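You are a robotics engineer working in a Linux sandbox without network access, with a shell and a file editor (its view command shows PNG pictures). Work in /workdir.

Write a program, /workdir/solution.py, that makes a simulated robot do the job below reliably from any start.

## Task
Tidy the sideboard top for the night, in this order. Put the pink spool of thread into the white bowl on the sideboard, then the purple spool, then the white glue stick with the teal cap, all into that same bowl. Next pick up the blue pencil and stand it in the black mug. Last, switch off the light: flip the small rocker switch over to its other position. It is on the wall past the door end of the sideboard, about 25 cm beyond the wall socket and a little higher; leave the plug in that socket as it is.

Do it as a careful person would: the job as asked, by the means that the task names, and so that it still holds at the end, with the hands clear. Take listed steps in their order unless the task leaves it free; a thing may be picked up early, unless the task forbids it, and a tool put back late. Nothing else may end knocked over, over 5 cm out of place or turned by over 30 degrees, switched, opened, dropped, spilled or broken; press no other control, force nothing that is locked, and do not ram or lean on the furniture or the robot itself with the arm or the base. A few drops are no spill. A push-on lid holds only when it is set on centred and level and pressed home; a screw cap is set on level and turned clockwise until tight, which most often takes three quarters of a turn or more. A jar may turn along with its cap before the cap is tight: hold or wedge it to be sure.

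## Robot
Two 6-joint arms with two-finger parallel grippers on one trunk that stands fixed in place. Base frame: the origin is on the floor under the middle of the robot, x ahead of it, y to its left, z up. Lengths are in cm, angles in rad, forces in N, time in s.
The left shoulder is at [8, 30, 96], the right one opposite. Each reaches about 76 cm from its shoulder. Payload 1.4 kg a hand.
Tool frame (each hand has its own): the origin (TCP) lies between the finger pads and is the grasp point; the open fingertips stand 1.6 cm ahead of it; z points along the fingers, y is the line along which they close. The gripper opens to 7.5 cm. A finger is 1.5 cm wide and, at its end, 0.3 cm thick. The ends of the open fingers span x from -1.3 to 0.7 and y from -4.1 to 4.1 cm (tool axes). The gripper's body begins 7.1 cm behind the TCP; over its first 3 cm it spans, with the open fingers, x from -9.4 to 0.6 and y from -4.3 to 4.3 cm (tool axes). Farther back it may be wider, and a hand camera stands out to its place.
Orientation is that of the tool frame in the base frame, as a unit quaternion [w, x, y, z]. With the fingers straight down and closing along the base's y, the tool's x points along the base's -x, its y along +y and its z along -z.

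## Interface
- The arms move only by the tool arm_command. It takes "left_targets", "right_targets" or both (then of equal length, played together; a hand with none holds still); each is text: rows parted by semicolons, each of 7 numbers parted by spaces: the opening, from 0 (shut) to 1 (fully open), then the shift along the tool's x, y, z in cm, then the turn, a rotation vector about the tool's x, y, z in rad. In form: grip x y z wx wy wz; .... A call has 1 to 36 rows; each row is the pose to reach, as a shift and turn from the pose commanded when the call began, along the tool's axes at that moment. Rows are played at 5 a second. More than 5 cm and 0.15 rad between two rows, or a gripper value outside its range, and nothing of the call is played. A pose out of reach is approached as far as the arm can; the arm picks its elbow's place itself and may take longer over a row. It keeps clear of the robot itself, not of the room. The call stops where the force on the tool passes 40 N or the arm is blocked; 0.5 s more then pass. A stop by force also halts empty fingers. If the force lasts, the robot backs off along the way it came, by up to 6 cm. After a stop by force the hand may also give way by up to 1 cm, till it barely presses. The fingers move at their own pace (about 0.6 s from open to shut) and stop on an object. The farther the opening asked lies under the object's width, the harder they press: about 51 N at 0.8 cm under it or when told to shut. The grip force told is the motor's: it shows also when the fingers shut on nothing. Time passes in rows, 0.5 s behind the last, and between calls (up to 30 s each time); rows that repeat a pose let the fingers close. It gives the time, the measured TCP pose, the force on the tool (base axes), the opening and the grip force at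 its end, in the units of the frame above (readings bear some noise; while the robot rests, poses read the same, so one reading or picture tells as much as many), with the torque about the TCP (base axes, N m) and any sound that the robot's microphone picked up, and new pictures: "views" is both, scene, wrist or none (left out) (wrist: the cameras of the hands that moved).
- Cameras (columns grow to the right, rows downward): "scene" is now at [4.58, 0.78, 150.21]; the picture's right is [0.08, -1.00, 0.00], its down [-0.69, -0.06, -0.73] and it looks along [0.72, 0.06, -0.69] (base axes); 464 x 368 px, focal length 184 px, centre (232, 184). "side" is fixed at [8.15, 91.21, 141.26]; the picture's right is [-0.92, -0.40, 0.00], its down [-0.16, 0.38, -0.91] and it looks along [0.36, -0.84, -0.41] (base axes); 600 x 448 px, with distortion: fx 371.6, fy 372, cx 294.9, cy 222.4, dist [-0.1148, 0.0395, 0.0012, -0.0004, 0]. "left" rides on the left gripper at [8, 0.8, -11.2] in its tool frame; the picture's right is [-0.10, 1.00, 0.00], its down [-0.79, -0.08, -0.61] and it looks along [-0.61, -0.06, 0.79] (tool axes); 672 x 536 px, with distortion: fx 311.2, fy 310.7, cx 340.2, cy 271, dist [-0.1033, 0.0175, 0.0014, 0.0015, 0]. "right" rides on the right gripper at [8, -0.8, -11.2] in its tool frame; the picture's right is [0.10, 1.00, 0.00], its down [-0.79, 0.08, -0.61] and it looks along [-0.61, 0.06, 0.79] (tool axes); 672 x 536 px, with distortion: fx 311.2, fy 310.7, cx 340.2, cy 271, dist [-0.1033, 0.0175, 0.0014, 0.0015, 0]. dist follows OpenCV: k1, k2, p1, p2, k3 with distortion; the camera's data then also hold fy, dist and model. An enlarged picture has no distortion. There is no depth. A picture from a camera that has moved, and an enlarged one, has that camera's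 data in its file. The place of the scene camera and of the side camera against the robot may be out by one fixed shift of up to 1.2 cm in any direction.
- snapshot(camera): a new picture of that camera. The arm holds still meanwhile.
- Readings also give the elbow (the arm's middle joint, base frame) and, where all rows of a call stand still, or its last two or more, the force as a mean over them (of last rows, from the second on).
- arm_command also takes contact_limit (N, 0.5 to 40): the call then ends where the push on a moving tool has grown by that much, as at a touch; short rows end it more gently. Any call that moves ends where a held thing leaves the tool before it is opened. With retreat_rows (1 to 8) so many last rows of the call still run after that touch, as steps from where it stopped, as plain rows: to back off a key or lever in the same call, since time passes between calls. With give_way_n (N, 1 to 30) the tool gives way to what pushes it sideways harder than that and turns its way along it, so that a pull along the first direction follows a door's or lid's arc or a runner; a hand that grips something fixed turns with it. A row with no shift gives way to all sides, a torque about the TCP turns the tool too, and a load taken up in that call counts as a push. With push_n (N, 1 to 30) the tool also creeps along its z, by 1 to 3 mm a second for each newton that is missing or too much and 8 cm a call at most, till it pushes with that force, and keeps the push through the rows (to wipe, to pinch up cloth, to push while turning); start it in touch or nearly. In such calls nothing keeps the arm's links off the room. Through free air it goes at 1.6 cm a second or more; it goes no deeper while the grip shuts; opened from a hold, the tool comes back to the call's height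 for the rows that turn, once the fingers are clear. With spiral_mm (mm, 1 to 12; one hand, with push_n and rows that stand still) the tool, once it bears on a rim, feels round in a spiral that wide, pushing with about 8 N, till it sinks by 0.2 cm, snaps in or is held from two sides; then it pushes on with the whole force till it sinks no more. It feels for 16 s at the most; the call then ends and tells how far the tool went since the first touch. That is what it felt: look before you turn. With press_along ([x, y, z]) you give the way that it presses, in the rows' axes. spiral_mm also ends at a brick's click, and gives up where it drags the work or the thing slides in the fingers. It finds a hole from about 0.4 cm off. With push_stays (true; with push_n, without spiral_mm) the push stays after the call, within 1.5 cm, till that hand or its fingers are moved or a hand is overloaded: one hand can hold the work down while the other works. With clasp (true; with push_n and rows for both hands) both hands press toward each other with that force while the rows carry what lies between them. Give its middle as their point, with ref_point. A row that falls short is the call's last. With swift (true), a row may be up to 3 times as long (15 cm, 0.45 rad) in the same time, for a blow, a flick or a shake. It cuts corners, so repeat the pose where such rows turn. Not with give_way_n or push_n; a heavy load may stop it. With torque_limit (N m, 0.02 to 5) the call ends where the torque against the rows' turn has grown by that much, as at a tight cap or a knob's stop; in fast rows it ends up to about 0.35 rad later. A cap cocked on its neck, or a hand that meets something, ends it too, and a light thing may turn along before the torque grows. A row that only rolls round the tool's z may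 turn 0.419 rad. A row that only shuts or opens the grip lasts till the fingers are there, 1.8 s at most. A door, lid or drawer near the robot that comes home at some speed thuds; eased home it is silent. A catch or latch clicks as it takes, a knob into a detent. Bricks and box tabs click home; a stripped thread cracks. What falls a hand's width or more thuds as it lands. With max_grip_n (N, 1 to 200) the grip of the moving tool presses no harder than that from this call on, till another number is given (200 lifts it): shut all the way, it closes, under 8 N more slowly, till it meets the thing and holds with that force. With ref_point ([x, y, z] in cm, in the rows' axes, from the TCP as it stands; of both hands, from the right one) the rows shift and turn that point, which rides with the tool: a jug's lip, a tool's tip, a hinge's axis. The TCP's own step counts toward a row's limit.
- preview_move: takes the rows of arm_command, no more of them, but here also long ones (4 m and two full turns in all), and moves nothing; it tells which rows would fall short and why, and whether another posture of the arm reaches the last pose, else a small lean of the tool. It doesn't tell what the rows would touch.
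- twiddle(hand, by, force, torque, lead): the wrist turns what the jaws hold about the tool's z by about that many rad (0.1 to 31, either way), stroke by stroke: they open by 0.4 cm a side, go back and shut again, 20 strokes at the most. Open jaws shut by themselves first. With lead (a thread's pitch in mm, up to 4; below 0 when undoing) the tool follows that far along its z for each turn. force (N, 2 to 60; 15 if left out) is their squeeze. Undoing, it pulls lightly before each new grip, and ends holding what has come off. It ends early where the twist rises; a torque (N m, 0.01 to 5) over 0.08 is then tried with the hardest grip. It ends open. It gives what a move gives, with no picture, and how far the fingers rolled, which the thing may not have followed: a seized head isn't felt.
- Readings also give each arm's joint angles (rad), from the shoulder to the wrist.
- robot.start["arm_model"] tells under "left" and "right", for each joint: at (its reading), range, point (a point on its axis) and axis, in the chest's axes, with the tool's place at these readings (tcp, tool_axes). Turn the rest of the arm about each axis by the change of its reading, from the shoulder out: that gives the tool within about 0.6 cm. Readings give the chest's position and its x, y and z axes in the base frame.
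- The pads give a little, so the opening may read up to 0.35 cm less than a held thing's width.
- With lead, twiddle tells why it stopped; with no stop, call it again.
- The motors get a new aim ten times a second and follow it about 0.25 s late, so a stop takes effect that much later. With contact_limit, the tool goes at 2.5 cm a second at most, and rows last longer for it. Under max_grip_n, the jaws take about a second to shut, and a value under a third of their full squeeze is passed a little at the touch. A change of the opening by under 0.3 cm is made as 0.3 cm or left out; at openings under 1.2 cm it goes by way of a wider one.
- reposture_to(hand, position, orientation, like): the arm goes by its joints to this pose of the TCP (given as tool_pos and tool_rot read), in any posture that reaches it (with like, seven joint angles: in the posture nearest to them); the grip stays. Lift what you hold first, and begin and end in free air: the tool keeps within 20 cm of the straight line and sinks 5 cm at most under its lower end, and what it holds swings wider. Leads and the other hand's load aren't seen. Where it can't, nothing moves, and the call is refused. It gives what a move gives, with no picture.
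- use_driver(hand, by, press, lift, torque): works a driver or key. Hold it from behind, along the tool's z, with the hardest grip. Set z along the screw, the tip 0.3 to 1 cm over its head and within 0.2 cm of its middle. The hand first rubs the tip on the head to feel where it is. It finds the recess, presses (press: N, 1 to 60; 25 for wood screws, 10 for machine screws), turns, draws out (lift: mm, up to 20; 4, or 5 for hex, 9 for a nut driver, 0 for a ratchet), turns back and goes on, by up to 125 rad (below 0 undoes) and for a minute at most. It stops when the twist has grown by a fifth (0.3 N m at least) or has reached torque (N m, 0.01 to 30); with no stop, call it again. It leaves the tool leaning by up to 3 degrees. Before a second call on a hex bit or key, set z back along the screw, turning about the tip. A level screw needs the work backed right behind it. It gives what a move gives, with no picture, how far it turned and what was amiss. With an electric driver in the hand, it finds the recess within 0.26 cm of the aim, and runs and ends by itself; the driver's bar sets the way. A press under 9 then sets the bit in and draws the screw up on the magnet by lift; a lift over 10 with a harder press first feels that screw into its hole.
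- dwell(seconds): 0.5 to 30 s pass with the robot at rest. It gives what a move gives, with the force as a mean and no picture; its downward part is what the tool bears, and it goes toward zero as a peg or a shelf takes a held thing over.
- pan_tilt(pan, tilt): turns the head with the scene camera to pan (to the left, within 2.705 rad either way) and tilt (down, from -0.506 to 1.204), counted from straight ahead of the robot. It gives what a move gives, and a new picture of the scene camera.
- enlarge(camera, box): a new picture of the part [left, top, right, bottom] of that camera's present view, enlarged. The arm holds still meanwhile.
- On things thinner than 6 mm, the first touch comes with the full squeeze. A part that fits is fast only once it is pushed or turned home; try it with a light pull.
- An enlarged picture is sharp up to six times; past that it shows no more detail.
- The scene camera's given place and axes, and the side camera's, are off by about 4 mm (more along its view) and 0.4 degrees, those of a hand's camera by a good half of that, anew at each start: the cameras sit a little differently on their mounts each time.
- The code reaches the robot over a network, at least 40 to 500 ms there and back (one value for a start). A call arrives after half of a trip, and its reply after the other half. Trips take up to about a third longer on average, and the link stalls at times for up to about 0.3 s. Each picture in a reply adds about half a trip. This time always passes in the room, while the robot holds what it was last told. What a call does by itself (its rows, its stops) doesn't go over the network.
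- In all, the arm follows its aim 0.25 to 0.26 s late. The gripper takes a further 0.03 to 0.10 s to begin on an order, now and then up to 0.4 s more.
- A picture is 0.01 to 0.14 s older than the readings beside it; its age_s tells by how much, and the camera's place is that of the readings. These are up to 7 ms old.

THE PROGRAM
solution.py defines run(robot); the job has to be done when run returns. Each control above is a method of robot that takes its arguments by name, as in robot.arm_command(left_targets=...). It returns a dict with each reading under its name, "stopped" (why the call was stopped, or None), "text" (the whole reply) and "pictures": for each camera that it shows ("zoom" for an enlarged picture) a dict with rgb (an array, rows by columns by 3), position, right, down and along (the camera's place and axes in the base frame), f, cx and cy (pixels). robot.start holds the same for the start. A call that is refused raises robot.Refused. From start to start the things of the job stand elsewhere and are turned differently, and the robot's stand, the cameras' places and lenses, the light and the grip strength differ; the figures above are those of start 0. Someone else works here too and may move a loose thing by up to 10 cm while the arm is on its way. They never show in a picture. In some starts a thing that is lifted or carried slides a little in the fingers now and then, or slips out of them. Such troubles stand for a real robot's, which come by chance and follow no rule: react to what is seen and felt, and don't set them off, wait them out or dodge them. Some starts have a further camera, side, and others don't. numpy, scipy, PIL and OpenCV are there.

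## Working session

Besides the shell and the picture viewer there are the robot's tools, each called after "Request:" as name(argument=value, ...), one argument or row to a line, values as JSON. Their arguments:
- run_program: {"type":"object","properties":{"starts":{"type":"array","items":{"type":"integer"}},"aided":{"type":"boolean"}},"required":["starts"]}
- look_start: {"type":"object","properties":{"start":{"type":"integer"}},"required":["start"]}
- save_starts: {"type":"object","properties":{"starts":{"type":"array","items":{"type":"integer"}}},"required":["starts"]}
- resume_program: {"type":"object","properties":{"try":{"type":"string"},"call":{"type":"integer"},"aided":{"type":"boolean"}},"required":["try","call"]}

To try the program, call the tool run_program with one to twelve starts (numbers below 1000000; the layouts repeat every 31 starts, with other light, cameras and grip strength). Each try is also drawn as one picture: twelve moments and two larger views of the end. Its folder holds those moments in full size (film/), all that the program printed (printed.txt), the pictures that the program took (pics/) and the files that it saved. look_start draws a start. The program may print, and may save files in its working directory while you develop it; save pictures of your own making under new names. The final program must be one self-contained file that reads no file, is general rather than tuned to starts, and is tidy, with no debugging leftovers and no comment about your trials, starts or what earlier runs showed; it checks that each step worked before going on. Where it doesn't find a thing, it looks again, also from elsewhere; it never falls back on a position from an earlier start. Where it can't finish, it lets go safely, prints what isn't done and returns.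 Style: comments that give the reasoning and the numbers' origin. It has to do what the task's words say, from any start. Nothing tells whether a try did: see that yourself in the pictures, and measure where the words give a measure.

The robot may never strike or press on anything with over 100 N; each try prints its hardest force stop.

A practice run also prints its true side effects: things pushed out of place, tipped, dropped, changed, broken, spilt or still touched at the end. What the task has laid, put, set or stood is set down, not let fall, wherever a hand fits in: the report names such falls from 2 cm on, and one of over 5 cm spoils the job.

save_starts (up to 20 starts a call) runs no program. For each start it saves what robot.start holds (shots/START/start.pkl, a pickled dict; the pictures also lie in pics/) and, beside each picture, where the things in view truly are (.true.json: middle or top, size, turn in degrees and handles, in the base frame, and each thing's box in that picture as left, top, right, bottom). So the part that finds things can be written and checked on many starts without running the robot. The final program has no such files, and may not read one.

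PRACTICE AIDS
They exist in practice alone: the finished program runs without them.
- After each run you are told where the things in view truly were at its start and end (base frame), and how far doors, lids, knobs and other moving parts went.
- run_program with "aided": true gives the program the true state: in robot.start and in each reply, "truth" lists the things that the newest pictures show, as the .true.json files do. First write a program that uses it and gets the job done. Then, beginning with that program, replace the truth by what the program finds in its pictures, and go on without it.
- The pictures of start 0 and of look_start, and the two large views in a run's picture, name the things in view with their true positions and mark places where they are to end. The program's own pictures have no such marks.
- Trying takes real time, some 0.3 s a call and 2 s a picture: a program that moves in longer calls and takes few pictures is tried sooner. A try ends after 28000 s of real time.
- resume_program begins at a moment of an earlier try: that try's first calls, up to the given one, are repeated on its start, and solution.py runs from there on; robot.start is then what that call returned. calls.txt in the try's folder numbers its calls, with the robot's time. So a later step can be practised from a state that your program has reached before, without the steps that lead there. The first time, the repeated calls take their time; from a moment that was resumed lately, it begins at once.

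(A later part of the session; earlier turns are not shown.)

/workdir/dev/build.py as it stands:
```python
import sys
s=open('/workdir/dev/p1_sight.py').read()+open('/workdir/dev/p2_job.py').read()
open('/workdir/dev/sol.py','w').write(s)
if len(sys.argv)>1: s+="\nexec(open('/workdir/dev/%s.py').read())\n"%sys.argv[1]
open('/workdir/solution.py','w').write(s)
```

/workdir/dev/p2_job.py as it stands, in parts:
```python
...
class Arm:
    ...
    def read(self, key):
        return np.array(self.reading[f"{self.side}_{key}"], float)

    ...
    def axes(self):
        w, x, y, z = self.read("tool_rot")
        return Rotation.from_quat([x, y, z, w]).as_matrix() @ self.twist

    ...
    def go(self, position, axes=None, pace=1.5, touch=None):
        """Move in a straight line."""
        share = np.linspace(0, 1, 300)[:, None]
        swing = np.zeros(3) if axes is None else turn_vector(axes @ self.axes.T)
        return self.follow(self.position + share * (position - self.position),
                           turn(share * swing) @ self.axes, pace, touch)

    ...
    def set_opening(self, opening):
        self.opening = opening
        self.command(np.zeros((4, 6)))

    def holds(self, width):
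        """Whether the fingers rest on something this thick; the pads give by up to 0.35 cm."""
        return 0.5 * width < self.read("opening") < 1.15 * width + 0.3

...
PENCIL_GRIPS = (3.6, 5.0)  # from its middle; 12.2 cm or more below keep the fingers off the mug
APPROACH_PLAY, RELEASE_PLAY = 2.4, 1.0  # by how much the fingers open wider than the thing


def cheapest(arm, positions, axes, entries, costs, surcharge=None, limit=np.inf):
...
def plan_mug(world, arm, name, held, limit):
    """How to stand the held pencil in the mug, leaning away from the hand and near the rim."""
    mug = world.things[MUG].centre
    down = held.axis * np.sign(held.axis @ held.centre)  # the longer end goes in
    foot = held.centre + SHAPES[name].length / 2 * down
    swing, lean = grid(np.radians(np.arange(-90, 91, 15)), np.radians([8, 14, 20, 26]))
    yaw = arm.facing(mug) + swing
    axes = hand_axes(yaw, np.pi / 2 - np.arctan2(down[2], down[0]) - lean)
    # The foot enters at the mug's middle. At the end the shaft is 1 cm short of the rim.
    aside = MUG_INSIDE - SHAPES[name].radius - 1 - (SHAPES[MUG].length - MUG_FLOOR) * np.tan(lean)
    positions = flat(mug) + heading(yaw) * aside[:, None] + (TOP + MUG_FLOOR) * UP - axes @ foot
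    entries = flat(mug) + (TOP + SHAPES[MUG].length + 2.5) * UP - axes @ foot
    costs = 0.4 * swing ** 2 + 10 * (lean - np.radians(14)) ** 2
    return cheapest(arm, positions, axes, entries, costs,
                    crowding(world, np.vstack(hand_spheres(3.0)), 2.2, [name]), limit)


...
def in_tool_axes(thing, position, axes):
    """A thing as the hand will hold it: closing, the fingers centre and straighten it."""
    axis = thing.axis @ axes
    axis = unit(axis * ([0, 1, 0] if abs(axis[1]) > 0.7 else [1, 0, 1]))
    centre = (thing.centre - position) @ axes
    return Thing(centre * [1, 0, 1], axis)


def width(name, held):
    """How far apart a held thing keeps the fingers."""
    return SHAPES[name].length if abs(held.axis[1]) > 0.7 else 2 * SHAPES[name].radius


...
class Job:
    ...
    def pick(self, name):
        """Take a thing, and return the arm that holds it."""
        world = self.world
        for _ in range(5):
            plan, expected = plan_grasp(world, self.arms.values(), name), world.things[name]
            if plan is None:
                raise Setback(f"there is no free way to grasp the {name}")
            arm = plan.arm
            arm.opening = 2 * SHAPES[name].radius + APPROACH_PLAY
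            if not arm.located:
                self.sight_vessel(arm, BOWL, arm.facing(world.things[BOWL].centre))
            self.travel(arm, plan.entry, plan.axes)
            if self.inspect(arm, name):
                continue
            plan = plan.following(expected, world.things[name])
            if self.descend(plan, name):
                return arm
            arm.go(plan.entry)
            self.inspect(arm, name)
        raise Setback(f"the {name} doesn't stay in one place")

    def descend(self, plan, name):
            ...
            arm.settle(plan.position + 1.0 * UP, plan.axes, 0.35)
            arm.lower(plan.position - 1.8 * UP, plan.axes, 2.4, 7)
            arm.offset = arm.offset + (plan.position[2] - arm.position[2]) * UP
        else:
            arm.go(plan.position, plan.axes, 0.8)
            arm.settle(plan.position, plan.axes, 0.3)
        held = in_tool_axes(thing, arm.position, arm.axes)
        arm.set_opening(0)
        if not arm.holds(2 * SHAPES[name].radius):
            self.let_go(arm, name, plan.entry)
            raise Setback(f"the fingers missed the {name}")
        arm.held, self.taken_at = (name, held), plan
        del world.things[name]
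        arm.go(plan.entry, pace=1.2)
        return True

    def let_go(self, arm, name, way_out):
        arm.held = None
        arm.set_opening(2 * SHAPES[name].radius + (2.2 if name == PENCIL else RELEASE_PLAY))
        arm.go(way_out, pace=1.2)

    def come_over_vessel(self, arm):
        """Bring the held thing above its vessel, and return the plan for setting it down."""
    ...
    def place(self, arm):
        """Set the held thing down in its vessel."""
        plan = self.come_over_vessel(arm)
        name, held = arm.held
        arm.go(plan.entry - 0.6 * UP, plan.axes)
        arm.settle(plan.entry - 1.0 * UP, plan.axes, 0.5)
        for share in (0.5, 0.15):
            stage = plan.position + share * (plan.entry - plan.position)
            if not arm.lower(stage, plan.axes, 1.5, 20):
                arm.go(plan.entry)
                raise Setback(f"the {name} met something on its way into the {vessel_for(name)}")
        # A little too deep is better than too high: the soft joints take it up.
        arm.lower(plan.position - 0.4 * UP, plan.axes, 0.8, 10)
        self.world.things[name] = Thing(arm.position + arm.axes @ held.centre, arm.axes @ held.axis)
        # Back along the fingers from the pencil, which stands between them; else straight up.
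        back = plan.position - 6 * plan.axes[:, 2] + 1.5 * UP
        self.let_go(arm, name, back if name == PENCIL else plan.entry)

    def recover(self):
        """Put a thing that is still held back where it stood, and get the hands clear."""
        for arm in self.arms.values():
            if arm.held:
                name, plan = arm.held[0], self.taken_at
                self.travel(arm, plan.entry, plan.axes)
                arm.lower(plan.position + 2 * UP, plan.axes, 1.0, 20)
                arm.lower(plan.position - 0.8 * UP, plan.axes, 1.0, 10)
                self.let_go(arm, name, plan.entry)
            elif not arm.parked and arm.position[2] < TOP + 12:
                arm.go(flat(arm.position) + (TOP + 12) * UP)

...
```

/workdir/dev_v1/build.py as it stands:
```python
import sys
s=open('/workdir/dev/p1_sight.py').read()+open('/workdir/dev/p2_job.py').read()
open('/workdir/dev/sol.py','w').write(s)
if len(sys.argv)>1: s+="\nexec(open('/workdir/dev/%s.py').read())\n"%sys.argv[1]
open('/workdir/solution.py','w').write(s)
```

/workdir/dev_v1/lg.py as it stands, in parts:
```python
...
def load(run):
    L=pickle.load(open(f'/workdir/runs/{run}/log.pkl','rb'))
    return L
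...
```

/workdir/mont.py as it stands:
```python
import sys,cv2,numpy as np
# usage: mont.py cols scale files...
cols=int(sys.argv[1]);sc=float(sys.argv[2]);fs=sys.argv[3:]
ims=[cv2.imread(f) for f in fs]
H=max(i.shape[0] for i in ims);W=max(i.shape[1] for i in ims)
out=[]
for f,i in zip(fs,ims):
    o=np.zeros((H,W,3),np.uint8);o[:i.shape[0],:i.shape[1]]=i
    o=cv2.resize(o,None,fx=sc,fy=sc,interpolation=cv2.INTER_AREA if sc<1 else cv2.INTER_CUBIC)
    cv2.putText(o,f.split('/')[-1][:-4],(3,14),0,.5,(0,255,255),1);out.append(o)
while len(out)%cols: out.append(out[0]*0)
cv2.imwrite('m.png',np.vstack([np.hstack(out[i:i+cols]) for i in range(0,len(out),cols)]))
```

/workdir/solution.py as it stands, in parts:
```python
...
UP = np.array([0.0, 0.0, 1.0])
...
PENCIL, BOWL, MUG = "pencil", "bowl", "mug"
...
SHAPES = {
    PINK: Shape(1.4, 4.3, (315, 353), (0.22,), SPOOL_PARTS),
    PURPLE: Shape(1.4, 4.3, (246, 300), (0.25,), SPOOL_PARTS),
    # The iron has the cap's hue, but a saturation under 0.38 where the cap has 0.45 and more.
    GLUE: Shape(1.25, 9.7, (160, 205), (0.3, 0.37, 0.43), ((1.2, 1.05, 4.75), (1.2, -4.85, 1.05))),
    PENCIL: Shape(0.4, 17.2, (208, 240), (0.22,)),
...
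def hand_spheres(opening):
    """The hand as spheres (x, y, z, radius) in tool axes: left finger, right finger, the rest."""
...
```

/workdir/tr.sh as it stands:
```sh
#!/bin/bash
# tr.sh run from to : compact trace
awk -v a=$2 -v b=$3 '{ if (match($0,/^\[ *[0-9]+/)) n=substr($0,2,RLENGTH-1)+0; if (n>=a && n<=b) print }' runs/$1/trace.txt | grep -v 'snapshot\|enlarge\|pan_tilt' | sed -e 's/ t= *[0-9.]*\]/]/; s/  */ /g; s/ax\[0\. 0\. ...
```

```bash
cd /workdir; python3 - <<'EOF'
p='dev/p2_job.py'; s=open(p).read()
def rep(a,b):
    global s
    assert s.count(a)==1,(s.count(a),a); s=s.replace(a,b)
rep("""            arm.opening = 2 * SHAPES[name].radius + APPROACH_PLAY
""","""            held = in_tool_axes(expected, plan.position, plan.axes)
            arm.opening = width(name, held) + APPROACH_PLAY
""")
rep("""        if not arm.holds(2 * SHAPES[name].radius):
            self.let_go(arm, name, plan.entry)
""","""        if not arm.holds(width(name, held)):
            arm.let_go(width(name, held) + APPROACH_PLAY, plan.entry)
""")
rep("""    def let_go(self, arm, name, way_out):
        arm.held = None
        arm.set_opening(2 * SHAPES[name].radius + (2.2 if name == PENCIL else RELEASE_PLAY))
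        arm.go(way_out, pace=1.2)

""","")
rep("""    def holds(self, width):""","""    def let_go(self, opening, way_out):
        self.held = None
        self.set_opening(opening)
        self.go(way_out, pace=1.2)

    def holds(self, width):""")
rep("""        # Back along the fingers from the pencil, which stands between them; else straight up.
        back = plan.position - 6 * plan.axes[:, 2] + 1.5 * UP
        self.let_go(arm, name, back if name == PENCIL else plan.entry)
""","""        if name == PENCIL:  # it stands between the fingers, so they draw back along themselves
            arm.let_go(PENCIL_RELEASE, plan.position - 6 * plan.axes[:, 2] + 1.5 * UP)
        else:
            arm.let_go(width(name, held) + RELEASE_PLAY, plan.entry)
""")
rep("""                name, plan = arm.held[0], self.taken_at
""","""                plan = self.taken_at
""")
rep("""                self.let_go(arm, name, plan.entry)
            elif""","""                arm.let_go(width(*arm.held) + APPROACH_PLAY, plan.entry)
            elif""")
rep("np.vstack(hand_spheres(3.0))","np.vstack(hand_spheres(PENCIL_RELEASE))")
rep("""by how much the fingers open wider than the thing
""","""by how much the fingers open wider than the thing
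PENCIL_RELEASE = 3.0  # an opening that lets the pencil sink against the rim freely
""")
open(p,'w').write(s)
EOF
python3 dev/build.py shim; python3 -c "import ast;ast.parse(open('solution.py').read())"
```

```text
(no output)
```

Request:
run_program(
  starts=[1,2,3,4],
  aided=true,
)

```text
start 1: the program ran to its end; ended at 262 s after 160 calls; force stops 0; side effects: none; picture: runs/008_start1/film.png
truly, at the start (base frame, cm): thread spool middle [49.1, 2.5, 82.1], turned 62.0 degrees; finished blue flower bowl middle [42.8, 15.8, 83.0], turned 3.0 degrees; thread spool middle [43.8, 4.8, 82.1], turned -26.0 degrees; glue stick middle [33.2, 2.7, 84.8], turned 89.0 degrees; pencil middle [32.5, 25.9, 80.4], turned 86.0 degrees; mug middle [41.8, 41.4, 84.7], turned 177.0 degrees; light switch rocker middle [68.4, -30.0, 119.3], turned to 7.0 degrees (shut -7.0, open 7.0); iron heat dial middle [58.8, 14.5, 88.5], turned to 0.0 degrees (shut 0.0, open 270.0); iron middle [58.8, 16.0, 88.2], turned -90.0 degrees; silicone iron rest middle [58.8, 16.0, 80.3], turned -90.0 degrees; iron cord middle [60.8, -7.7, 73.8]; ink pad middle [57.8, 64.0, 80.8], turned -90.0 degrees; iron plug middle [68.8, -6.0, 104.0], turned -90.0 degrees; top sideboard drawer middle [42.2, 62.0, 63.0], slid to 0.0 (shut 0.0, open 30.8)
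truly, at the end (base frame, cm): thread spool middle [40.6, 15.8, 82.6], turned 43.0 degrees; finished blue flower bowl middle [42.9, 15.8, 83.0], turned 3.0 degrees; thread spool middle [37.2, 7.9, 82.1], turned -27.0 degrees; glue stick middle [44.3, 17.8, 85.3], turned 109.0 degrees; pencil middle [46.4, 42.6, 89.0], turned 28.0 degrees; mug middle [41.9, 41.4, 84.7], turned 176.0 degrees; light switch rocker middle [68.4, -30.0, 119.3], turned to -7.0 degrees (shut -7.0, open 7.0); stained plywood gift tag middle [37.8, 84.0, 80.1], turned -81.0 degrees; ink pad middle [57.8, 64.0, 80.8], turned -90.0 degrees
truly, parts that move: light switch rocker turns from -7 (shut) to 7 (open) degrees: 7 at the start, -7 to 7 on the way, -7 at the end; iron heat dial turns from 0 (shut) to 270 (open) degrees: 0 at the start, 0 to 0 on the way, 0 at the end; top sideboard drawer slides from 0 (shut) to 308 (open) mm: 0 at the start, 0 to 0 on the way, 0 at the end; right sideboard door turns from 0 (shut) to 108 (open) degrees: 0 at the start, 0 to 0 on the way, 0 at the end
Setback with the purple spool: the purple spool is no longer where it was
Setback with the purple spool: the purple spool is no longer where it was
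Setback with the purple spool: the purple spool is no longer where it was
Setback with the purple spool: the purple spool is no longer where it was
Setback with the purple spool: the purple spool is no longer where it was
Setback with the purple spool: the purple spool is no longer where it was
Not done: purple spool

start 2: the program ran to its end; ended at 236 s after 159 calls; force stops 0; side effects: none; picture: runs/008_start2/film.png
truly, at the start (base frame, cm): thread spool middle [56.3, -13.0, 82.1], turned -148.0 degrees; finished blue flower bowl middle [54.0, 5.0, 83.0], turned 90.0 degrees; thread spool middle [40.0, -3.9, 82.1], turned 145.0 degrees; glue stick middle [42.0, -13.9, 84.8], turned 132.0 degrees; pencil middle [41.8, 26.0, 80.4], turned -119.0 degrees; mug middle [57.1, 31.1, 84.7], turned 123.0 degrees; light switch rocker middle [78.4, -40.0, 119.3], turned to 7.0 degrees (shut -7.0, open 7.0); gift card middle [47.8, 57.0, 80.2], its own corners [[44.5, 63.6, 80.0], [43.6, 50.9, 80.0], [51.1, 50.4, 80.0], [52.0, 63.1, 80.0]], 100% lying open; top sideboard drawer middle [52.2, 52.0, 63.0], slid to 0.0 (shut 0.0, open 30.8); ink pad middle [67.8, 54.0, 80.8], turned -90.0 degrees; iron cord middle [70.8, -17.7, 73.8]; silicone iron rest middle [68.8, 6.0, 80.3], turned -90.0 degrees; iron heat dial middle [68.8, 4.5, 88.5], turned to 0.0 degrees (shut 0.0, open 270.0); iron middle [68.8, 6.0, 88.2], turned -90.0 degrees; iron plug middle [78.8, -16.0, 104.0], turned -90.0 degrees
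truly, at the end (base frame, cm): thread spool middle [54.9, 7.2, 82.6], turned -122.0 degrees; finished blue flower bowl middle [54.0, 5.0, 83.0], turned 90.0 degrees; thread spool middle [51.4, 5.1, 82.6], turned -162.0 degrees; glue stick middle [56.2, 4.0, 85.3], turned 152.0 degrees; pencil middle [61.4, 29.4, 89.1], turned -173.0 degrees; mug middle [57.4, 31.0, 84.7], turned 124.0 degrees; light switch rocker middle [78.4, -40.0, 119.3], turned to -6.9 degrees (shut -7.0, open 7.0); gift card middle [47.8, 57.0, 80.2], its own corners [[44.5, 63.6, 80.0], [43.6, 50.9, 80.0], [51.1, 50.4, 80.0], [52.0, 63.1, 80.0]], 100% lying open
truly, parts that move: light switch rocker turns from -7 (shut) to 7 (open) degrees: 7 at the start, -6.9 to 7 on the way, -6.9 at the end; top sideboard drawer slides from 0 (shut) to 308 (open) mm: 0 at the start, 0 to 0 on the way, 0 at the end; iron heat dial turns from 0 (shut) to 270 (open) degrees: 0 at the start, 0 to 0 on the way, 0 at the end; right sideboard door turns from 0 (shut) to 108 (open) degrees: 0 at the start, 0 to 0 on the way, 0 at the end
Setback with the switch: the right arm stopped: stopped in row 9 (right hand): the arm was blocked; the commanded pose is now the measured one
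All done.

start 3: the program ran to its end; ended at 210 s after 137 calls; force stops 0; side effects: none; picture: runs/008_start3/film.png
truly, at the start (base frame, cm): thread spool middle [37.2, -7.3, 82.1], turned 98.0 degrees; finished blue flower bowl middle [46.1, 11.7, 83.0], turned -100.0 degrees; thread spool middle [43.8, -0.9, 82.1], turned 66.0 degrees; glue stick middle [50.5, -5.1, 84.8], turned -168.0 degrees; pencil middle [34.0, 18.1, 80.4], turned 88.0 degrees; mug middle [46.5, 35.1, 84.7], turned -143.0 degrees; light switch rocker middle [73.4, -35.0, 119.3], turned to 7.0 degrees (shut -7.0, open 7.0); iron heat dial middle [63.8, 9.5, 88.5], turned to 0.0 degrees (shut 0.0, open 270.0); silicone iron rest middle [63.8, 11.0, 80.3], turned -90.0 degrees; iron middle [63.8, 11.0, 88.2], turned -90.0 degrees; gift card middle [42.8, 62.0, 80.2], its own corners [[39.5, 68.6, 80.0], [38.6, 55.9, 80.0], [46.1, 55.4, 80.0], [47.0, 68.1, 80.0]], 100% lying open; iron cord middle [65.8, -12.7, 73.8]; ink pad middle [62.8, 59.0, 80.8], turned -90.0 degrees; top sideboard drawer middle [47.2, 57.0, 63.0], slid to 0.0 (shut 0.0, open 30.8); iron plug middle [73.8, -11.0, 104.0], turned -90.0 degrees
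truly, at the end (base frame, cm): thread spool middle [44.1, 11.9, 82.6], turned 145.0 degrees; finished blue flower bowl middle [46.1, 11.7, 83.0], turned -100.0 degrees; thread spool middle [47.0, 13.2, 82.6], turned 82.0 degrees; glue stick middle [46.1, 8.9, 85.3], turned -112.0 degrees; pencil middle [49.7, 36.9, 87.8], turned -155.0 degrees; mug middle [46.6, 35.2, 84.7], turned -144.0 degrees; light switch rocker middle [73.4, -35.0, 119.3], turned to -7.0 degrees (shut -7.0, open 7.0); ink pad middle [62.8, 59.0, 80.8], turned -90.0 degrees
truly, parts that move: light switch rocker turns from -7 (shut) to 7 (open) degrees: 7 at the start, -7 to 7 on the way, -7 at the end; iron heat dial turns from 0 (shut) to 270 (open) degrees: 0 at the start, 0 to 0 on the way, 0 at the end; top sideboard drawer slides from 0 (shut) to 308 (open) mm: 0 at the start, 0 to 0 on the way, 0 at the end; right sideboard door turns from 0 (shut) to 108 (open) degrees: 0 at the start, 0 to 0 on the way, 0 at the end
All done.

start 4: the program ran to its end; ended at 320 s after 191 calls; force stops 0; side effects: none; picture: runs/008_start4/film.png
truly, at the start (base frame, cm): thread spool middle [53.8, -2.4, 82.1], turned -87.0 degrees; finished blue flower bowl middle [49.0, 10.0, 83.0], turned 90.0 degrees; thread spool middle [36.0, -9.2, 82.1], turned 113.0 degrees; glue stick middle [45.3, -4.3, 84.8], turned -140.0 degrees; pencil middle [40.2, 28.9, 80.4], turned -27.0 degrees; mug middle [47.0, 42.4, 84.7], turned 93.0 degrees; light switch rocker middle [73.4, -35.0, 119.3], turned to 7.0 degrees (shut -7.0, open 7.0); iron heat dial middle [63.8, 9.5, 88.5], turned to 0.0 degrees (shut 0.0, open 270.0); silicone iron rest middle [63.8, 11.0, 80.3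], turned -90.0 degrees; iron middle [63.8, 11.0, 88.2], turned -90.0 degrees; gift card middle [42.8, 62.0, 80.2], its own corners [[39.5, 68.6, 80.0], [38.6, 55.9, 80.0], [46.1, 55.4, 80.0], [47.0, 68.1, 80.0]], 100% lying open; iron cord middle [65.8, -12.7, 73.8]; ink pad middle [62.8, 59.0, 80.8], turned -90.0 degrees; top sideboard drawer middle [47.2, 57.0, 63.0], slid to 0.0 (shut 0.0, open 30.8); iron plug middle [73.8, -11.0, 104.0], turned -90.0 degrees
truly, at the end (base frame, cm): thread spool middle [47.0, 8.9, 82.6], turned -95.0 degrees; finished blue flower bowl middle [49.0, 10.0, 83.0], turned 90.0 degrees; thread spool middle [50.9, 8.9, 82.6], turned 139.0 degrees; glue stick middle [49.8, 12.2, 85.3], turned -104.0 degrees; pencil middle [50.3, 41.5, 89.2], turned 17.0 degrees; mug middle [47.1, 42.5, 84.7], turned 94.0 degrees; light switch rocker middle [73.4, -35.0, 119.3], turned to -7.0 degrees (shut -7.0, open 7.0); gift card middle [42.8, 62.0, 80.2], its own corners [[39.5, 68.6, 80.0], [38.6, 55.9, 80.0], [46.1, 55.4, 80.0], [47.0, 68.1, 80.0]], 100% lying open; ink pad middle [62.8, 59.0, 80.8], turned -90.0 degrees
truly, parts that move: light switch rocker turns from -7 (shut) to 7 (open) degrees: 7 at the start, -7 to 7 on the way, -7 at the end; iron heat dial turns from 0 (shut) to 270 (open) degrees: 0 at the start, 0 to 0 on the way, 0 at the end; top sideboard drawer slides from 0 (shut) to 308 (open) mm: 0 at the start, 0 to 0 on the way, 0 at the end; right sideboard door turns from 0 (shut) to 108 (open) degrees: 0 at the start, 0 to 0 on the way, 0 at the end
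Setback with the pencil: the mug is no longer where it was
Setback with the pencil: the mug is no longer where it was
All done.
```

```bash
cd /workdir; for s in 1 2 3 4; do echo "--- $s"; grep 'MOVED\|SETBACK\|=====' runs/008_start$s/trace.txt | cut -c1-170; done; ./tr.sh 008_start1 38 62
```

```text
--- 1
[  9 t=  11.8] ======== pink spool
[ 38 t=  54.5] ======== purple spool
[ 39 t=  60.5] MOVED purple spool [43.8, 4.8, 82.1] [38.0, 7.5, 82.1] z [80.0, 84.3] [80.0, 84.3] tilt 0
[ 40 t=  60.5] MOVED purple spool [38.0, 7.5, 82.1] [37.7, 7.7, 82.1] z [80.0, 84.3] [80.0, 84.3] tilt 0
[ 40 t=  60.5] SETBACK inspect the purple spool is no longer where it was
[ 41 t=  61.8] MOVED purple spool [37.7, 7.7, 82.1] [37.2, 7.9, 82.1] z [80.0, 84.3] [80.0, 84.3] tilt 0
[ 48 t=  75.6] SETBACK inspect the purple spool is no longer where it was
[ 57 t=  92.8] SETBACK inspect the purple spool is no longer where it was
[ 66 t= 110.1] SETBACK inspect the purple spool is no longer where it was
[ 75 t= 127.3] SETBACK inspect the purple spool is no longer where it was
[ 84 t= 144.6] SETBACK inspect the purple spool is no longer where it was
[ 90 t= 154.2] ======== glue stick
[112 t= 191.0] ======== pencil
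[121 t= 204.1] MOVED pencil [32.5, 25.9, 80.4] [34.8, 25.9, 80.4] z [80.0, 80.8] [79.9, 81.0] tilt 22
[135 t= 231.0] MOVED pencil [46.7, 42.2, 89.1] [46.4, 42.6, 89.0] z [80.7, 97.4] [80.7, 97.3] tilt 73
--- 2
[  9 t=  11.3] ======== pink spool
[ 39 t=  54.5] ======== purple spool
[ 64 t=  89.3] MOVED purple spool [51.4, 5.1, 83.4] [51.4, 5.1, 82.6] z [81.3, 85.6] [80.5, 84.8] tilt 0
[ 69 t=  97.8] ======== glue stick
[ 93 t= 138.7] ======== pencil
[101 t= 150.6] MOVED pencil [41.8, 26.0, 80.4] [42.7, 25.6, 80.5] z [80.0, 80.8] [79.9, 81.1] tilt 19
[138 t= 206.2] SETBACK press_rocker the right arm stopped: stopped in row 9 (right hand): the arm was blocked; the commanded pose is now the measured one
--- 3
[  9 t=  11.4] ======== pink spool
[ 37 t=  54.2] ======== purple spool
[ 58 t=  87.9] MOVED purple spool [47.0, 13.2, 83.3] [47.0, 13.2, 82.6] z [81.1, 85.5] [80.5, 84.8] tilt 0
[ 66 t= 101.5] ======== glue stick
[ 85 t= 130.4] MOVED glue stick [46.1, 8.8, 86.1] [46.1, 8.9, 85.3] z [81.3, 91.0] [80.5, 90.2] tilt 0
[ 90 t= 138.4] ======== pencil
[ 98 t= 152.8] MOVED pencil [34.0, 18.1, 80.4] [34.7, 18.1, 80.4] z [80.0, 80.8] [79.9, 80.9] tilt 18
[113 t= 179.9] MOVED pencil [51.2, 36.7, 89.1] [49.7, 36.9, 87.8] z [80.6, 97.6] [80.5, 95.1] tilt 75
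--- 4
[  9 t=  12.4] ======== pink spool
[ 40 t=  61.4] ======== purple spool
[ 66 t= 107.4] ======== glue stick
[ 89 t= 147.9] ======== pencil
[107 t= 178.3] SETBACK sight_vessel the mug is no longer where it was
[129 t= 219.1] SETBACK sight_vessel the mug is no longer where it was
[142 t= 246.1] MOVED pencil [40.5, 29.1, 80.4] [47.2, 33.9, 80.4] z [80.0, 80.8] [79.9, 80.9] tilt 26
[153 t= 259.6] MOVED pencil [47.2, 33.8, 80.4] [47.8, 34.8, 80.5] z [79.9, 80.9] [79.9, 81.0] tilt 38
[167 t= 286.9] MOVED pencil [49.5, 41.2, 89.3] [50.3, 41.5, 89.2] z [80.7, 97.9] [80.6, 97.7] tilt 81
[ 38] survey missing=[]
 bowl: [43.65 16.35 83.05] s0.91 err[0.85 0.55 0.05]
 mug: [44.25 41.85 84.75] s0.60 err[0.6 0.56 0.05]
 pink spool: [41.32 16.37 82.65] s1.00 err[0.82 0.57 0.05]
 purple spool: [44.52 5.38 82.15] s0.86 err[0.72 0.58 0.05]
 glue stick: [33.87 3.36 84.85] s0.95 err[0.67 0.66 0.05]
 pencil: [33.34 26.86 80.4 ] ax[ 0.08 1. -0. ] s1.00 err[0.84 0.96 0. ] 
[ 38] put_away pink spool -> True (2.0s)
[ 38] ======== purple spool
[ 38] plan_grasp left [44.47 5.68 83.1 ] yt(-80, 20) $0.89 
[ 38] travel left [44.47 5.68 90.1 ] yt(-80, 20)
[ 39] MOVED purple spool [43.8, 4.8, 82.1] [38.0, 7.5, 82.1] z [80.0, 84.3] [80.0, 84.3] tilt 0
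[ 39] l rows=23 pos=[44.62 6.06 90.8 ] F=[-8. 4. -1.] open=5.24 
[ 40] MOVED purple spool [38.0, 7.5, 82.1] [37.7, 7.7, 82.1] z [80.0, 84.3] [80.0, 84.3] tilt 0
[ 40] look twist=[-0.6 1.2 -2.88] yt(-79, 17) 
[ 40] SETBACK inspect the purple spool is no longer where it was
[ 41] MOVED purple spool [37.7, 7.7, 82.1] [37.2, 7.9, 82.1] z [80.0, 84.3] [80.0, 84.3] tilt 0
[ 41] l rows=3 pos=[44.74 5.98 91.74] F=[-5. 3. -3.] open=5.24 
[ 42] l rows=22 pos=[ 26.67 55.64 104.56] F=[2. 3. 3.] open=5.24 
[ 45] survey missing=[]
 bowl: [43.65 16.35 83.05] s0.91 err[0.85 0.55 0.05]
 mug: [44.25 41.85 84.75] s0.61 err[0.6 0.56 0.05]
 pink spool: [41.29 16.31 82.65] s1.00 err[0.79 0.51 0.05]
 purple spool: [37.94 8.53 82.15] s0.88 err[0.74 0.63 0.05]
 glue stick: [33.86 3.35 84.85] s0.94 err[0.66 0.65 0.05]
 pencil: [33.34 26.86 80.4 ] ax[ 0.08 1. -0. ] s1.00 err[0.84 0.96 0. ] 
[ 45] plan_grasp left [38.14 8.76 83.1 ] yt(-130, 10) $4.03 
[ 45] travel left [38.14 8.76 90.1 ] yt(-130, 10)
[ 46] l rows=15 pos=[41.87 35.62 97.79] F=[-5. 1. -3.] open=5.24 
[ 47] l rows=14 pos=[38.39 8.92 90.35] F=[-2. 1. -1.] open=5.24 
[ 48] look twist=[ 0.25 1.52 -3.08] yt(-129, 10) 
[ 48] SETBACK inspect the purple spool is no longer where it was
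[ 49] l rows=4 pos=[38.34 8.98 91.57] F=[-2. 2. -1.] open=5.24 
[ 50] l rows=15 pos=[41.17 37.45 98.98] F=[6. 1. 2.] open=5.24 
[ 51] l rows=14 pos=[ 26.4 55.23 104.84] F=[4. 4. 3.] open=5.24 
[ 54] survey missing=[]
 bowl: [43.65 16.35 83.05] s0.91 err[0.85 0.55 0.05]
 mug: [44.25 41.85 84.75] s0.61 err[0.6 0.56 0.05]
 pink spool: [41.34 16.33 82.65] s1.00 err[0.84 0.53 0.05]
 purple spool: [37.95 8.52 82.15] s0.86 err[0.75 0.62 0.05]
 glue stick: [33.86 3.36 84.85] s0.95 err[0.66 0.66 0.05]
 pencil: [33.34 26.86 80.4 ] ax[ 0.09 1. -0. ] s1.00 err[0.84 0.96 0. ] 
[ 54] plan_grasp left [38.14 8.75 83.1 ] yt(-130, 10) $3.90 
[ 54] travel left [38.14 8.75 90.1 ] yt(-130, 10)
[ 55] l rows=15 pos=[41.61 35.83 97.83] F=[-4. -0. -2.] open=5.24 
[ 56] l rows=14 pos=[38.64 9.3 90.15] F=[-6. 4. -1.] open=5.24 
[ 57] look twist=[ 0.37 1.55 -3.01] yt(-129, 9) 
[ 57] SETBACK inspect the purple spool is no longer where it was
[ 58] l rows=4 pos=[38.59 9.29 91.43] F=[-0. 0. -2.] open=5.24 
[ 59] l rows=15 pos=[41.17 37.75 98.9 ] F=[5. 2. 1.] open=5.24 
[ 60] l rows=14 pos=[ 26.54 55.46 104.59] F=[0. 2. 2.] open=5.24 
```

```bash
cd /workdir; ls runs/008_start1/pics | head -80 | tr '\n' ' '; cat > dev/show.py <<'EOF'
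import sys; from lg import *
# show.py run cols scale n1 n2 ... : pictures of those calls
run=sys.argv[1];L=load(run);L=[l for l in L if l[0]!='preview_move'];fs=[]
for n in sys.argv[4:]:
    p=pic(L[int(n)][2]);f=f'/tmp/{run[4:]}_{n}.png';cv2.imwrite(f,p['rgb'][...,::-1]);fs.append(f)
import subprocess;subprocess.run(['python3','/workdir/mont.py',sys.argv[2],sys.argv[3],*fs])
EOF
python3 dev/show.py 008_start1 2 0.9 40 48
```

```text
000_left.json 000_left.png 000_right.json 000_right.png 000_scene.json 000_scene.png 000_side.json 000_side.png 002_left.json 002_left.png 006_right.json 006_right.png 008_scene.json 008_scene.png 009_zoom.json 009_zoom.png 010_zoom.json 010_zoom.png 011_scene.json 011_scene.png 012_zoom.json 012_zoom.png 013_zoom.json 013_zoom.png 015_left.json 015_left.png 018_left.json 018_left.png 019_zoom.json 019_zoom.png 022_left.json 022_left.png 031_left.json 031_left.png 043_scene.json 043_scene.png 044_zoom.json 044_zoom.png 045_zoom.json 045_zoom.png 048_left.json 048_left.png 052_scene.json 052_scene.png 053_zoom.json 053_zoom.png 054_zoom.json 054_zoom.png 058_left.json 058_left.png 063_scene.json 063_scene.png 064_zoom.json 064_zoom.png 065_zoom.json 065_zoom.png 069_left.json 069_left.png 074_scene.json 074_scene.png 075_zoom.json 075_zoom.png 076_zoom.json 076_zoom.png 080_left.json 080_left.png 085_scene.json 085_scene.png 086_zoom.json 086_zoom.png 087_zoom.json 087_zoom.png 091_left.json 091_left.png 096_scene.json 096_scene.png 097_zoom.json 097_zoom.png 098_zoom.json 098_zoom.png 
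```

View /workdir/m.png

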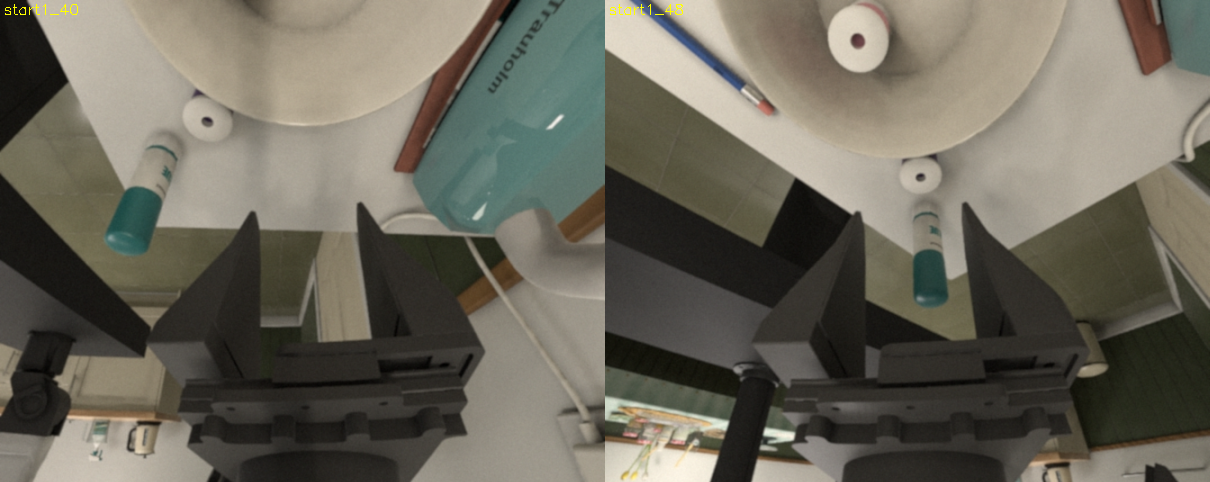

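```bash
cd /workdir; ./tr.sh 008_start4 89 112 | grep -v '^ '; ./tr.sh 008_start4 140 170 | grep -v '^ '; echo; ./tr.sh 008_start2 122 160 | grep -v '^ '
```

```text
[ 89] survey missing=[]
[ 89] put_away glue stick -> True (1.3s)
[ 89] ======== pencil
[ 89] plan_grasp left [46.33 26.48 81.6 ] yt(-27, 0) $0.50 
[ 89] travel left [46.33 26.48 88.6 ] yt(-27, 0)
[ 90] l rows=17 pos=[46.01 26.14 89.13] F=[-2. 1. 0.] open=3.23 
[ 91] look twist=[-1.14 -3.57 0.31] yt(-27, 1) 
[ 91] register pencil moved=False offset=[0.56 0.43 1.24] 
[ 91] inspect moved=False pencil: [41.88 28.75 80.4 ] ax[ 0.89 -0.46 -0. ] s0.96 err[ 1.68 -0.15 0. ] 
[ 91] descend left [46.31 26.44 81.6 ] yt(-28, 0) $0.50
[ 92] l rows=4 pos=[46.31 26.57 86.71] F=[1. 0. 1.] open=3.23 
[ 93] l rows=4 pos=[46.47 26.46 84.09] F=[ 1. -1. 2.] open=3.23 
[ 94] look twist=[-1.39 -3.55 0.27] yt(-27, 0) 
[ 95] l rows=4 pos=[45.87 26.6 82.97] F=[-6. 1. 2.] open=3.25 
[ 96] l rows=3 pos=[45.92 26.54 82.99] F=[-7. 1. 2.] open=3.25 
[ 97] l rows=3 pos=[45.94 26.53 82.98] F=[-3. 1. 4.] open=3.23 
[ 98] l rows=3 pos=[45.93 26.51 82.95] F=[4. 0. 8.] open=3.23 
[ 99] l rows=9 pos=[45.72 26.75 83.1 ] F=[0. 0. 0.] open=3.23 {'cl': 7} STOP row 4 : touch 
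[100] l rows=9 pos=[46.15 26.58 82.89] F=[-1. 1. 12.] open=3.23 {'cl': 15} 
[101] l rows=9 pos=[46.17 26.57 82.85] F=[-7. 2. 23.] open=3.23 {'cl': 23} 
[102] l rows=4 pos=[46.26 26.39 81.55] F=[-4. 1. 23.] open=0.63 
[103] l rows=8 pos=[46.47 26.35 82.02] F=[-4. -0. -1.] open=0.63 IH[ 2.1 -0. 0.1] z[80.2, 81.1] 
[103] descend -> True held=(array([ 4.81, -0. , 1.23]), array([-1. , 0. , -0.01])) 
[103] place
[103] travel left [47.19 40.37 97.8 ] yt(14, 30)
[104] l rows=18 pos=[47.22 40.23 98.3 ] F=[-2. -0. 1.] open=0.61 IH[ 2. 0.4 -0.6] z[89.4, 99.2] 
[105] look twist=[-0.05 -3.71 0.59] yt(13, 31) 
[105] measure mug: None 
[107] vessel_moved False 
[107] SETBACK sight_vessel the mug is no longer where it was
[107] travel left [46.31 26.44 88.6 ] yt(-28, 0)
[108] l rows=14 pos=[46.4 26.55 88.64] F=[-2. -0. 0.] open=0.61 IH[ 2.2 -0.1 0.2] z[86.4, 87.8] 
[109] l rows=13 pos=[46.46 26.4 83.82] F=[ 0. -0. 2.] open=0.61 IH[ 2.1 -0.1 0.2] z[81.8, 83.0] {'cl': 20} 
[110] l rows=9 pos=[46.35 26.4 81.68] F=[-2. 0. 5.] open=0.61 IH[ 2.2 -0.1 0. ] z[80.0, 80.8] {'cl': 10} 
[111] l rows=4 pos=[46.81 27.2 81.76] F=[2. 1. 6.] open=3.19 
[112] l rows=8 pos=[45.6 26.24 86.35] F=[-0. 1. -2.] open=3.19 
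[140] look twist=[-1.23 -3.68 0.31] yt(-26, 0) 
[140] register pencil moved=False offset=[ 1.45 -0.06 -0.16] 
[140] inspect moved=False pencil: [42.15 28.94 80.4 ] ax[ 0.89 -0.46 0. ] s1.00 err[ 1.65 -0.16 0. ] 
[140] descend left [45.35 27.28 81.6 ] yt(-27, 0) $0.52
[141] l rows=4 pos=[45.72 27.18 86.83] F=[0. 0. 2.] open=3.25 
[142] MOVED pencil [40.5, 29.1, 80.4] [47.2, 33.9, 80.4] z [80.0, 80.8] [79.9, 80.9] tilt 26
[142] l rows=4 pos=[45.38 27.3 84.22] F=[1. 0. 2.] open=3.25 
[143] look twist=[-1.34 -3.67 0.27] yt(-27, 0) 
[143] still_shows False 
[143] descend -> False held=None 
[144] l rows=5 pos=[44.86 27.36 87.29] F=[ 0. 1. -4.] open=3.25 
[145] look twist=[-1.33 -3.67 0.39] yt(-27, -2) 
[145] register pencil moved=True offset=[ 1.45 -0.06 -0.16] 
[145] inspect moved=True pencil: [48.66 33.58 80.4 ] ax[ 0.92 -0.39 -0. ] s1.00 err[ 1.46 -0.22 0. ] 
[145] plan_grasp left [51.97 32.17 81.6 ] yt(-43, 0) $6.53 
[145] travel left [51.97 32.17 88.6 ] yt(-43, 0)
[146] l rows=8 pos=[52.28 31.82 89.81] F=[ 7. -1. 2.] open=3.25 
[147] look twist=[-2.43 -2.88 0.42] yt(-43, 0) 
[147] register pencil moved=False offset=[ 1.1 -0.2 -0.16] 
[147] inspect moved=False pencil: [48.66 33.58 80.4 ] ax[ 0.92 -0.39 -0. ] s1.00 err[ 1.46 -0.22 0. ] 
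[147] descend left [51.98 32.19 81.6 ] yt(-43, 0) $6.53
[148] l rows=5 pos=[52.08 32.37 86.93] F=[ 0. -0. 2.] open=3.25 
[149] l rows=4 pos=[51.89 32.31 84. ] F=[-3. -1. 1.] open=3.25 
[150] look twist=[-2.42 -2.67 0.51] yt(-43, -1) 
[151] l rows=4 pos=[52.03 32.15 82.78] F=[-0. -0. 1.] open=3.25 
[152] l rows=8 pos=[51.89 32.1 81.59] F=[-4. 0. -0.] open=3.25 {'cl': 7} STOP row 6 : touch 
[153] MOVED pencil [47.2, 33.8, 80.4] [47.8, 34.8, 80.5] z [79.9, 80.9] [79.9, 81.0] tilt 38
[153] l rows=4 pos=[51.84 32.07 81.6 ] F=[ 2. -0. 0.] open=0.55 
[154] l rows=8 pos=[51.63 32.1 87.2 ] F=[ 5. -1. -1.] open=0.55 IH[ 0.5 -0.2 0.2] z[85.3, 86.8] 
[154] descend -> True held=(array([ 3.38, -0. , 1.22]), array([-1. , 0. , -0.01])) 
[154] place
[154] travel left [47.19 40.37 97.8 ] yt(14, 30)
[155] l rows=17 pos=[47.29 40.49 98.67] F=[4. 1. 2.] open=0.55 IH[ 0.1 0.5 -0.7] z[91.6, 101.6] 
[156] look twist=[-0.3 -3.45 0.86] yt(13, 32) 
[156] measure mug: [49.45 40.2 82.83] s0.65 err[ 2.25 -0.41 -1.87] 
[156] register mug moved=False offset=[0.07 0.22 1.77] 
[156] travel left [ 48.77 40.77 104.04] yt(14, 82)
[157] l rows=16 pos=[ 48.62 40.89 104.7 ] F=[-4. 1. -1.] open=0.55 IH[-1.1 0.6 -1.4] z[92.1, 109.3] 
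[158] look twist=[-0.11 -3.42 0.15] yt(14, 83) 
[158] measure mug: None 
[160] vessel_moved False 
[160] leave left [49.58 40.97 92.54] yt(14, 82) $0.12 
[161] l rows=3 pos=[ 48.73 40.84 103.48] F=[-1. 1. 1.] open=0.55 IH[-1.1 0.5 -1.3] z[90.9, 108.1] 
[162] l rows=13 pos=[49.22 40.85 98.3 ] F=[-0. 1. 3.] open=0.55 IH[-1.1 0.5 -1.3] z[85.7, 102.9] {'cl': 20} 
[163] l rows=11 pos=[49.51 41. 94.15] F=[-0. -0. 3.] open=0.55 IH[-1.2 0.5 -1.3] z[81.6, 98.8] {'cl': 20} 
[164] l rows=7 pos=[49.93 41. 93.2 ] F=[ 0. -1. 4.] open=0.55 IH[-1.2 0.5 -1.2] z[80.7, 97.9] {'cl': 10} 
[165] l rows=5 pos=[49.9 41.03 93.15] F=[-2. -0. 4.] open=0.55 IH[-1.3 0.5 -1.2] z[80.7, 97.9] {'cl': 18} 
[166] l rows=5 pos=[49.97 41.04 93.11] F=[0. 0. 4.] open=0.55 IH[-1.3 0.5 -1.3] z[80.7, 97.9] {'cl': 26} 
[167] MOVED pencil [49.5, 41.2, 89.3] [50.3, 41.5, 89.2] z [80.7, 97.9] [80.6, 97.7] tilt 81
[167] l rows=4 pos=[49.24 40.87 91.08] F=[ 0. -0. 3.] open=2.94 
[168] l rows=8 pos=[43.67 39.59 94.08] F=[ 2. -0. -1.] open=2.94 
[169] l rows=13 pos=[ 25.05 55.13 106.52] F=[-2. -4. -5.] open=2.94 

[123] switch: [ 80.04 -41.42 119.33] ax[1. 0. 0.] s0.72 err[ 1.64 -1.42 0.03] 
[124] switch: [ 78.23 -40.44 120.22] ax[1. 0. 0.] s0.83 err[-0.17 -0.44 0.92] 
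[124] switch: [ 78.23 -40.44 120.22] ax[1. 0. 0.] s0.83 err[-0.17 -0.44 0.92] lean=0.6483360986980112 
[124] press
[124] travel right [ 64.6 -40.37 116.07] yt(-5, 120)
[125] r rows=18 pos=[ 64.38 -40.83 116.61] F=[ 0. -0. 2.] open=0.0 
[126] r rows=3 pos=[ 64.6 -40.09 115.97] F=[ 1. -1. 2.] open=0.0 
[127] look twist=[-1.31 -4.26 1.63] yt(-2, 121) 
[128] switch: [ 81.66 -40.38 118.16] ax[1. 0. 0.] s0.97 err[ 3.26 -0.38 -1.14] (1.0s)
[129] r rows=8 pos=[ 70.01 -40.37 118.42] F=[-13. 2. -1.] open=0.0 
[130] look twist=[-1.23 -4.45 1.81] yt(-4, 120) 
[131] switch: [ 78.32 -40.41 120.56] ax[1. 0. 0.] s0.83 err[-0.08 -0.41 1.26] 
[132] r rows=5 pos=[ 71.94 -40.42 121.09] F=[-10. 1. -2.] open=0.0 
[133] r rows=4 pos=[ 74.21 -40.44 121.18] F=[-14. 3. -2.] open=0.0 
[134] r rows=6 pos=[ 75.63 -40.21 121.34] F=[-15. 1. -2.] open=0.0 {'cl': 15} 
[135] r rows=4 pos=[ 75.8 -40.32 121.24] F=[ 2. -0. 0.] open=0.0 {'cl': 15} STOP row 3 : touch 
[136] r rows=6 pos=[ 77.15 -40.43 119. ] F=[ 3. -2. -2.] open=0.0 {'cl': 22} right hand out of reach, approached as far as the arm can: row 5 (row 5: the arm is stretched; short by 0.3 cm an
[137] r rows=8 pos=[ 75.8 -40.24 123.53] F=[-5. 0. 2.] open=0.0 {'cl': 30} right hand out of reach, approached as far as the arm can: row 3 (row 3: the arm is stretched; short by 0.4 cm and 
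[138] r rows=9 pos=[ 65.98 -40.13 117.27] F=[-7. 2. -1.] open=0.0 STOP row 9 : the arm was blocked 
[138] SETBACK press_rocker the right arm stopped: row 9 : the arm was blocked; the commanded pose is now the measured one
[139] r rows=18 pos=[ 33.23 -40.4 104.52] F=[ 3. -0. 0.] open=0.0 
[141] switch: [ 80.04 -41.42 119.33] ax[1. 0. 0.] s0.73 err[ 1.64 -1.42 0.03] 
[142] switch: [ 78.25 -40.45 120.21] ax[1. 0. 0.] s0.83 err[-0.15 -0.45 0.91] 
[142] switch: [ 78.25 -40.45 120.21] ax[1. 0. 0.] s0.83 err[-0.15 -0.45 0.91] lean=0.6426673381488844 
[142] press
[142] travel right [ 64.62 -40.37 116.06] yt(-5, 120)
[143] r rows=18 pos=[ 64.39 -40.87 116.06] F=[-2. -1. 1.] open=0.0 
[144] r rows=3 pos=[ 64.55 -40.36 115.84] F=[-6. 1. 0.] open=0.0 
[145] look twist=[-1.01 -4.37 1.92] yt(-5, 120) 
[146] switch: [ 78.2 -40.46 120.18] ax[1. 0. 0.] s0.96 err[-0.2 -0.46 0.88] 
[147] r rows=7 pos=[ 69.7 -40.27 118.95] F=[-7. 0. -1.] open=0.0 
[148] look twist=[-0.92 -4.16 2.19] yt(-4, 121) 
[149] switch: [ 78.35 -40.51 120.33] ax[1. 0. 0.] s0.92 err[-0.05 -0.51 1.03] 
[150] r rows=5 pos=[ 72.28 -40.48 121.2 ] F=[-5. 0. -2.] open=0.0 
[151] r rows=4 pos=[ 74.21 -40.23 121.11] F=[-15. 2. -2.] open=0.0 
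[152] r rows=6 pos=[ 75.4 -40.29 122.15] F=[ 4. -1. 3.] open=0.0 {'cl': 15} 
[153] r rows=6 pos=[ 75.78 -40.37 120.3 ] F=[-8. 1. -2.] open=0.0 {'cl': 15} STOP row 3 : touch 
[154] r rows=6 pos=[ 76.74 -40.4 120.05] F=[ 4. -1. -0.] open=0.0 {'cl': 22} right hand out of reach, approached as far as the arm can: row 4 (row 4: the arm is stretched; short by 0.3 cm an
[155] r rows=10 pos=[ 64.71 -39.82 122.59] F=[-6. 2. -2.] open=0.0 
[156] r rows=18 pos=[ 32.81 -40.53 104.01] F=[ 0. 0. -1.] open=0.0 
[158] switch: [ 80.04 -41.42 119.13] ax[1. 0. 0.] s0.70 err[ 1.64 -1.42 -0.17] 
[159] switch: [ 78.21 -40.43 120.28] ax[1. 0. 0.] s0.83 err[-0.19 -0.43 0.98] 
[159] switch: [ 78.21 -40.43 120.28] ax[1. 0. 0.] s0.83 err[-0.19 -0.43 0.98] lean=-0.7685249750847253 
[159] END
```

```bash
cd /workdir; python3 dev/show.py 008_start4 3 0.7 105 156 158
```

```text
(no output)
```

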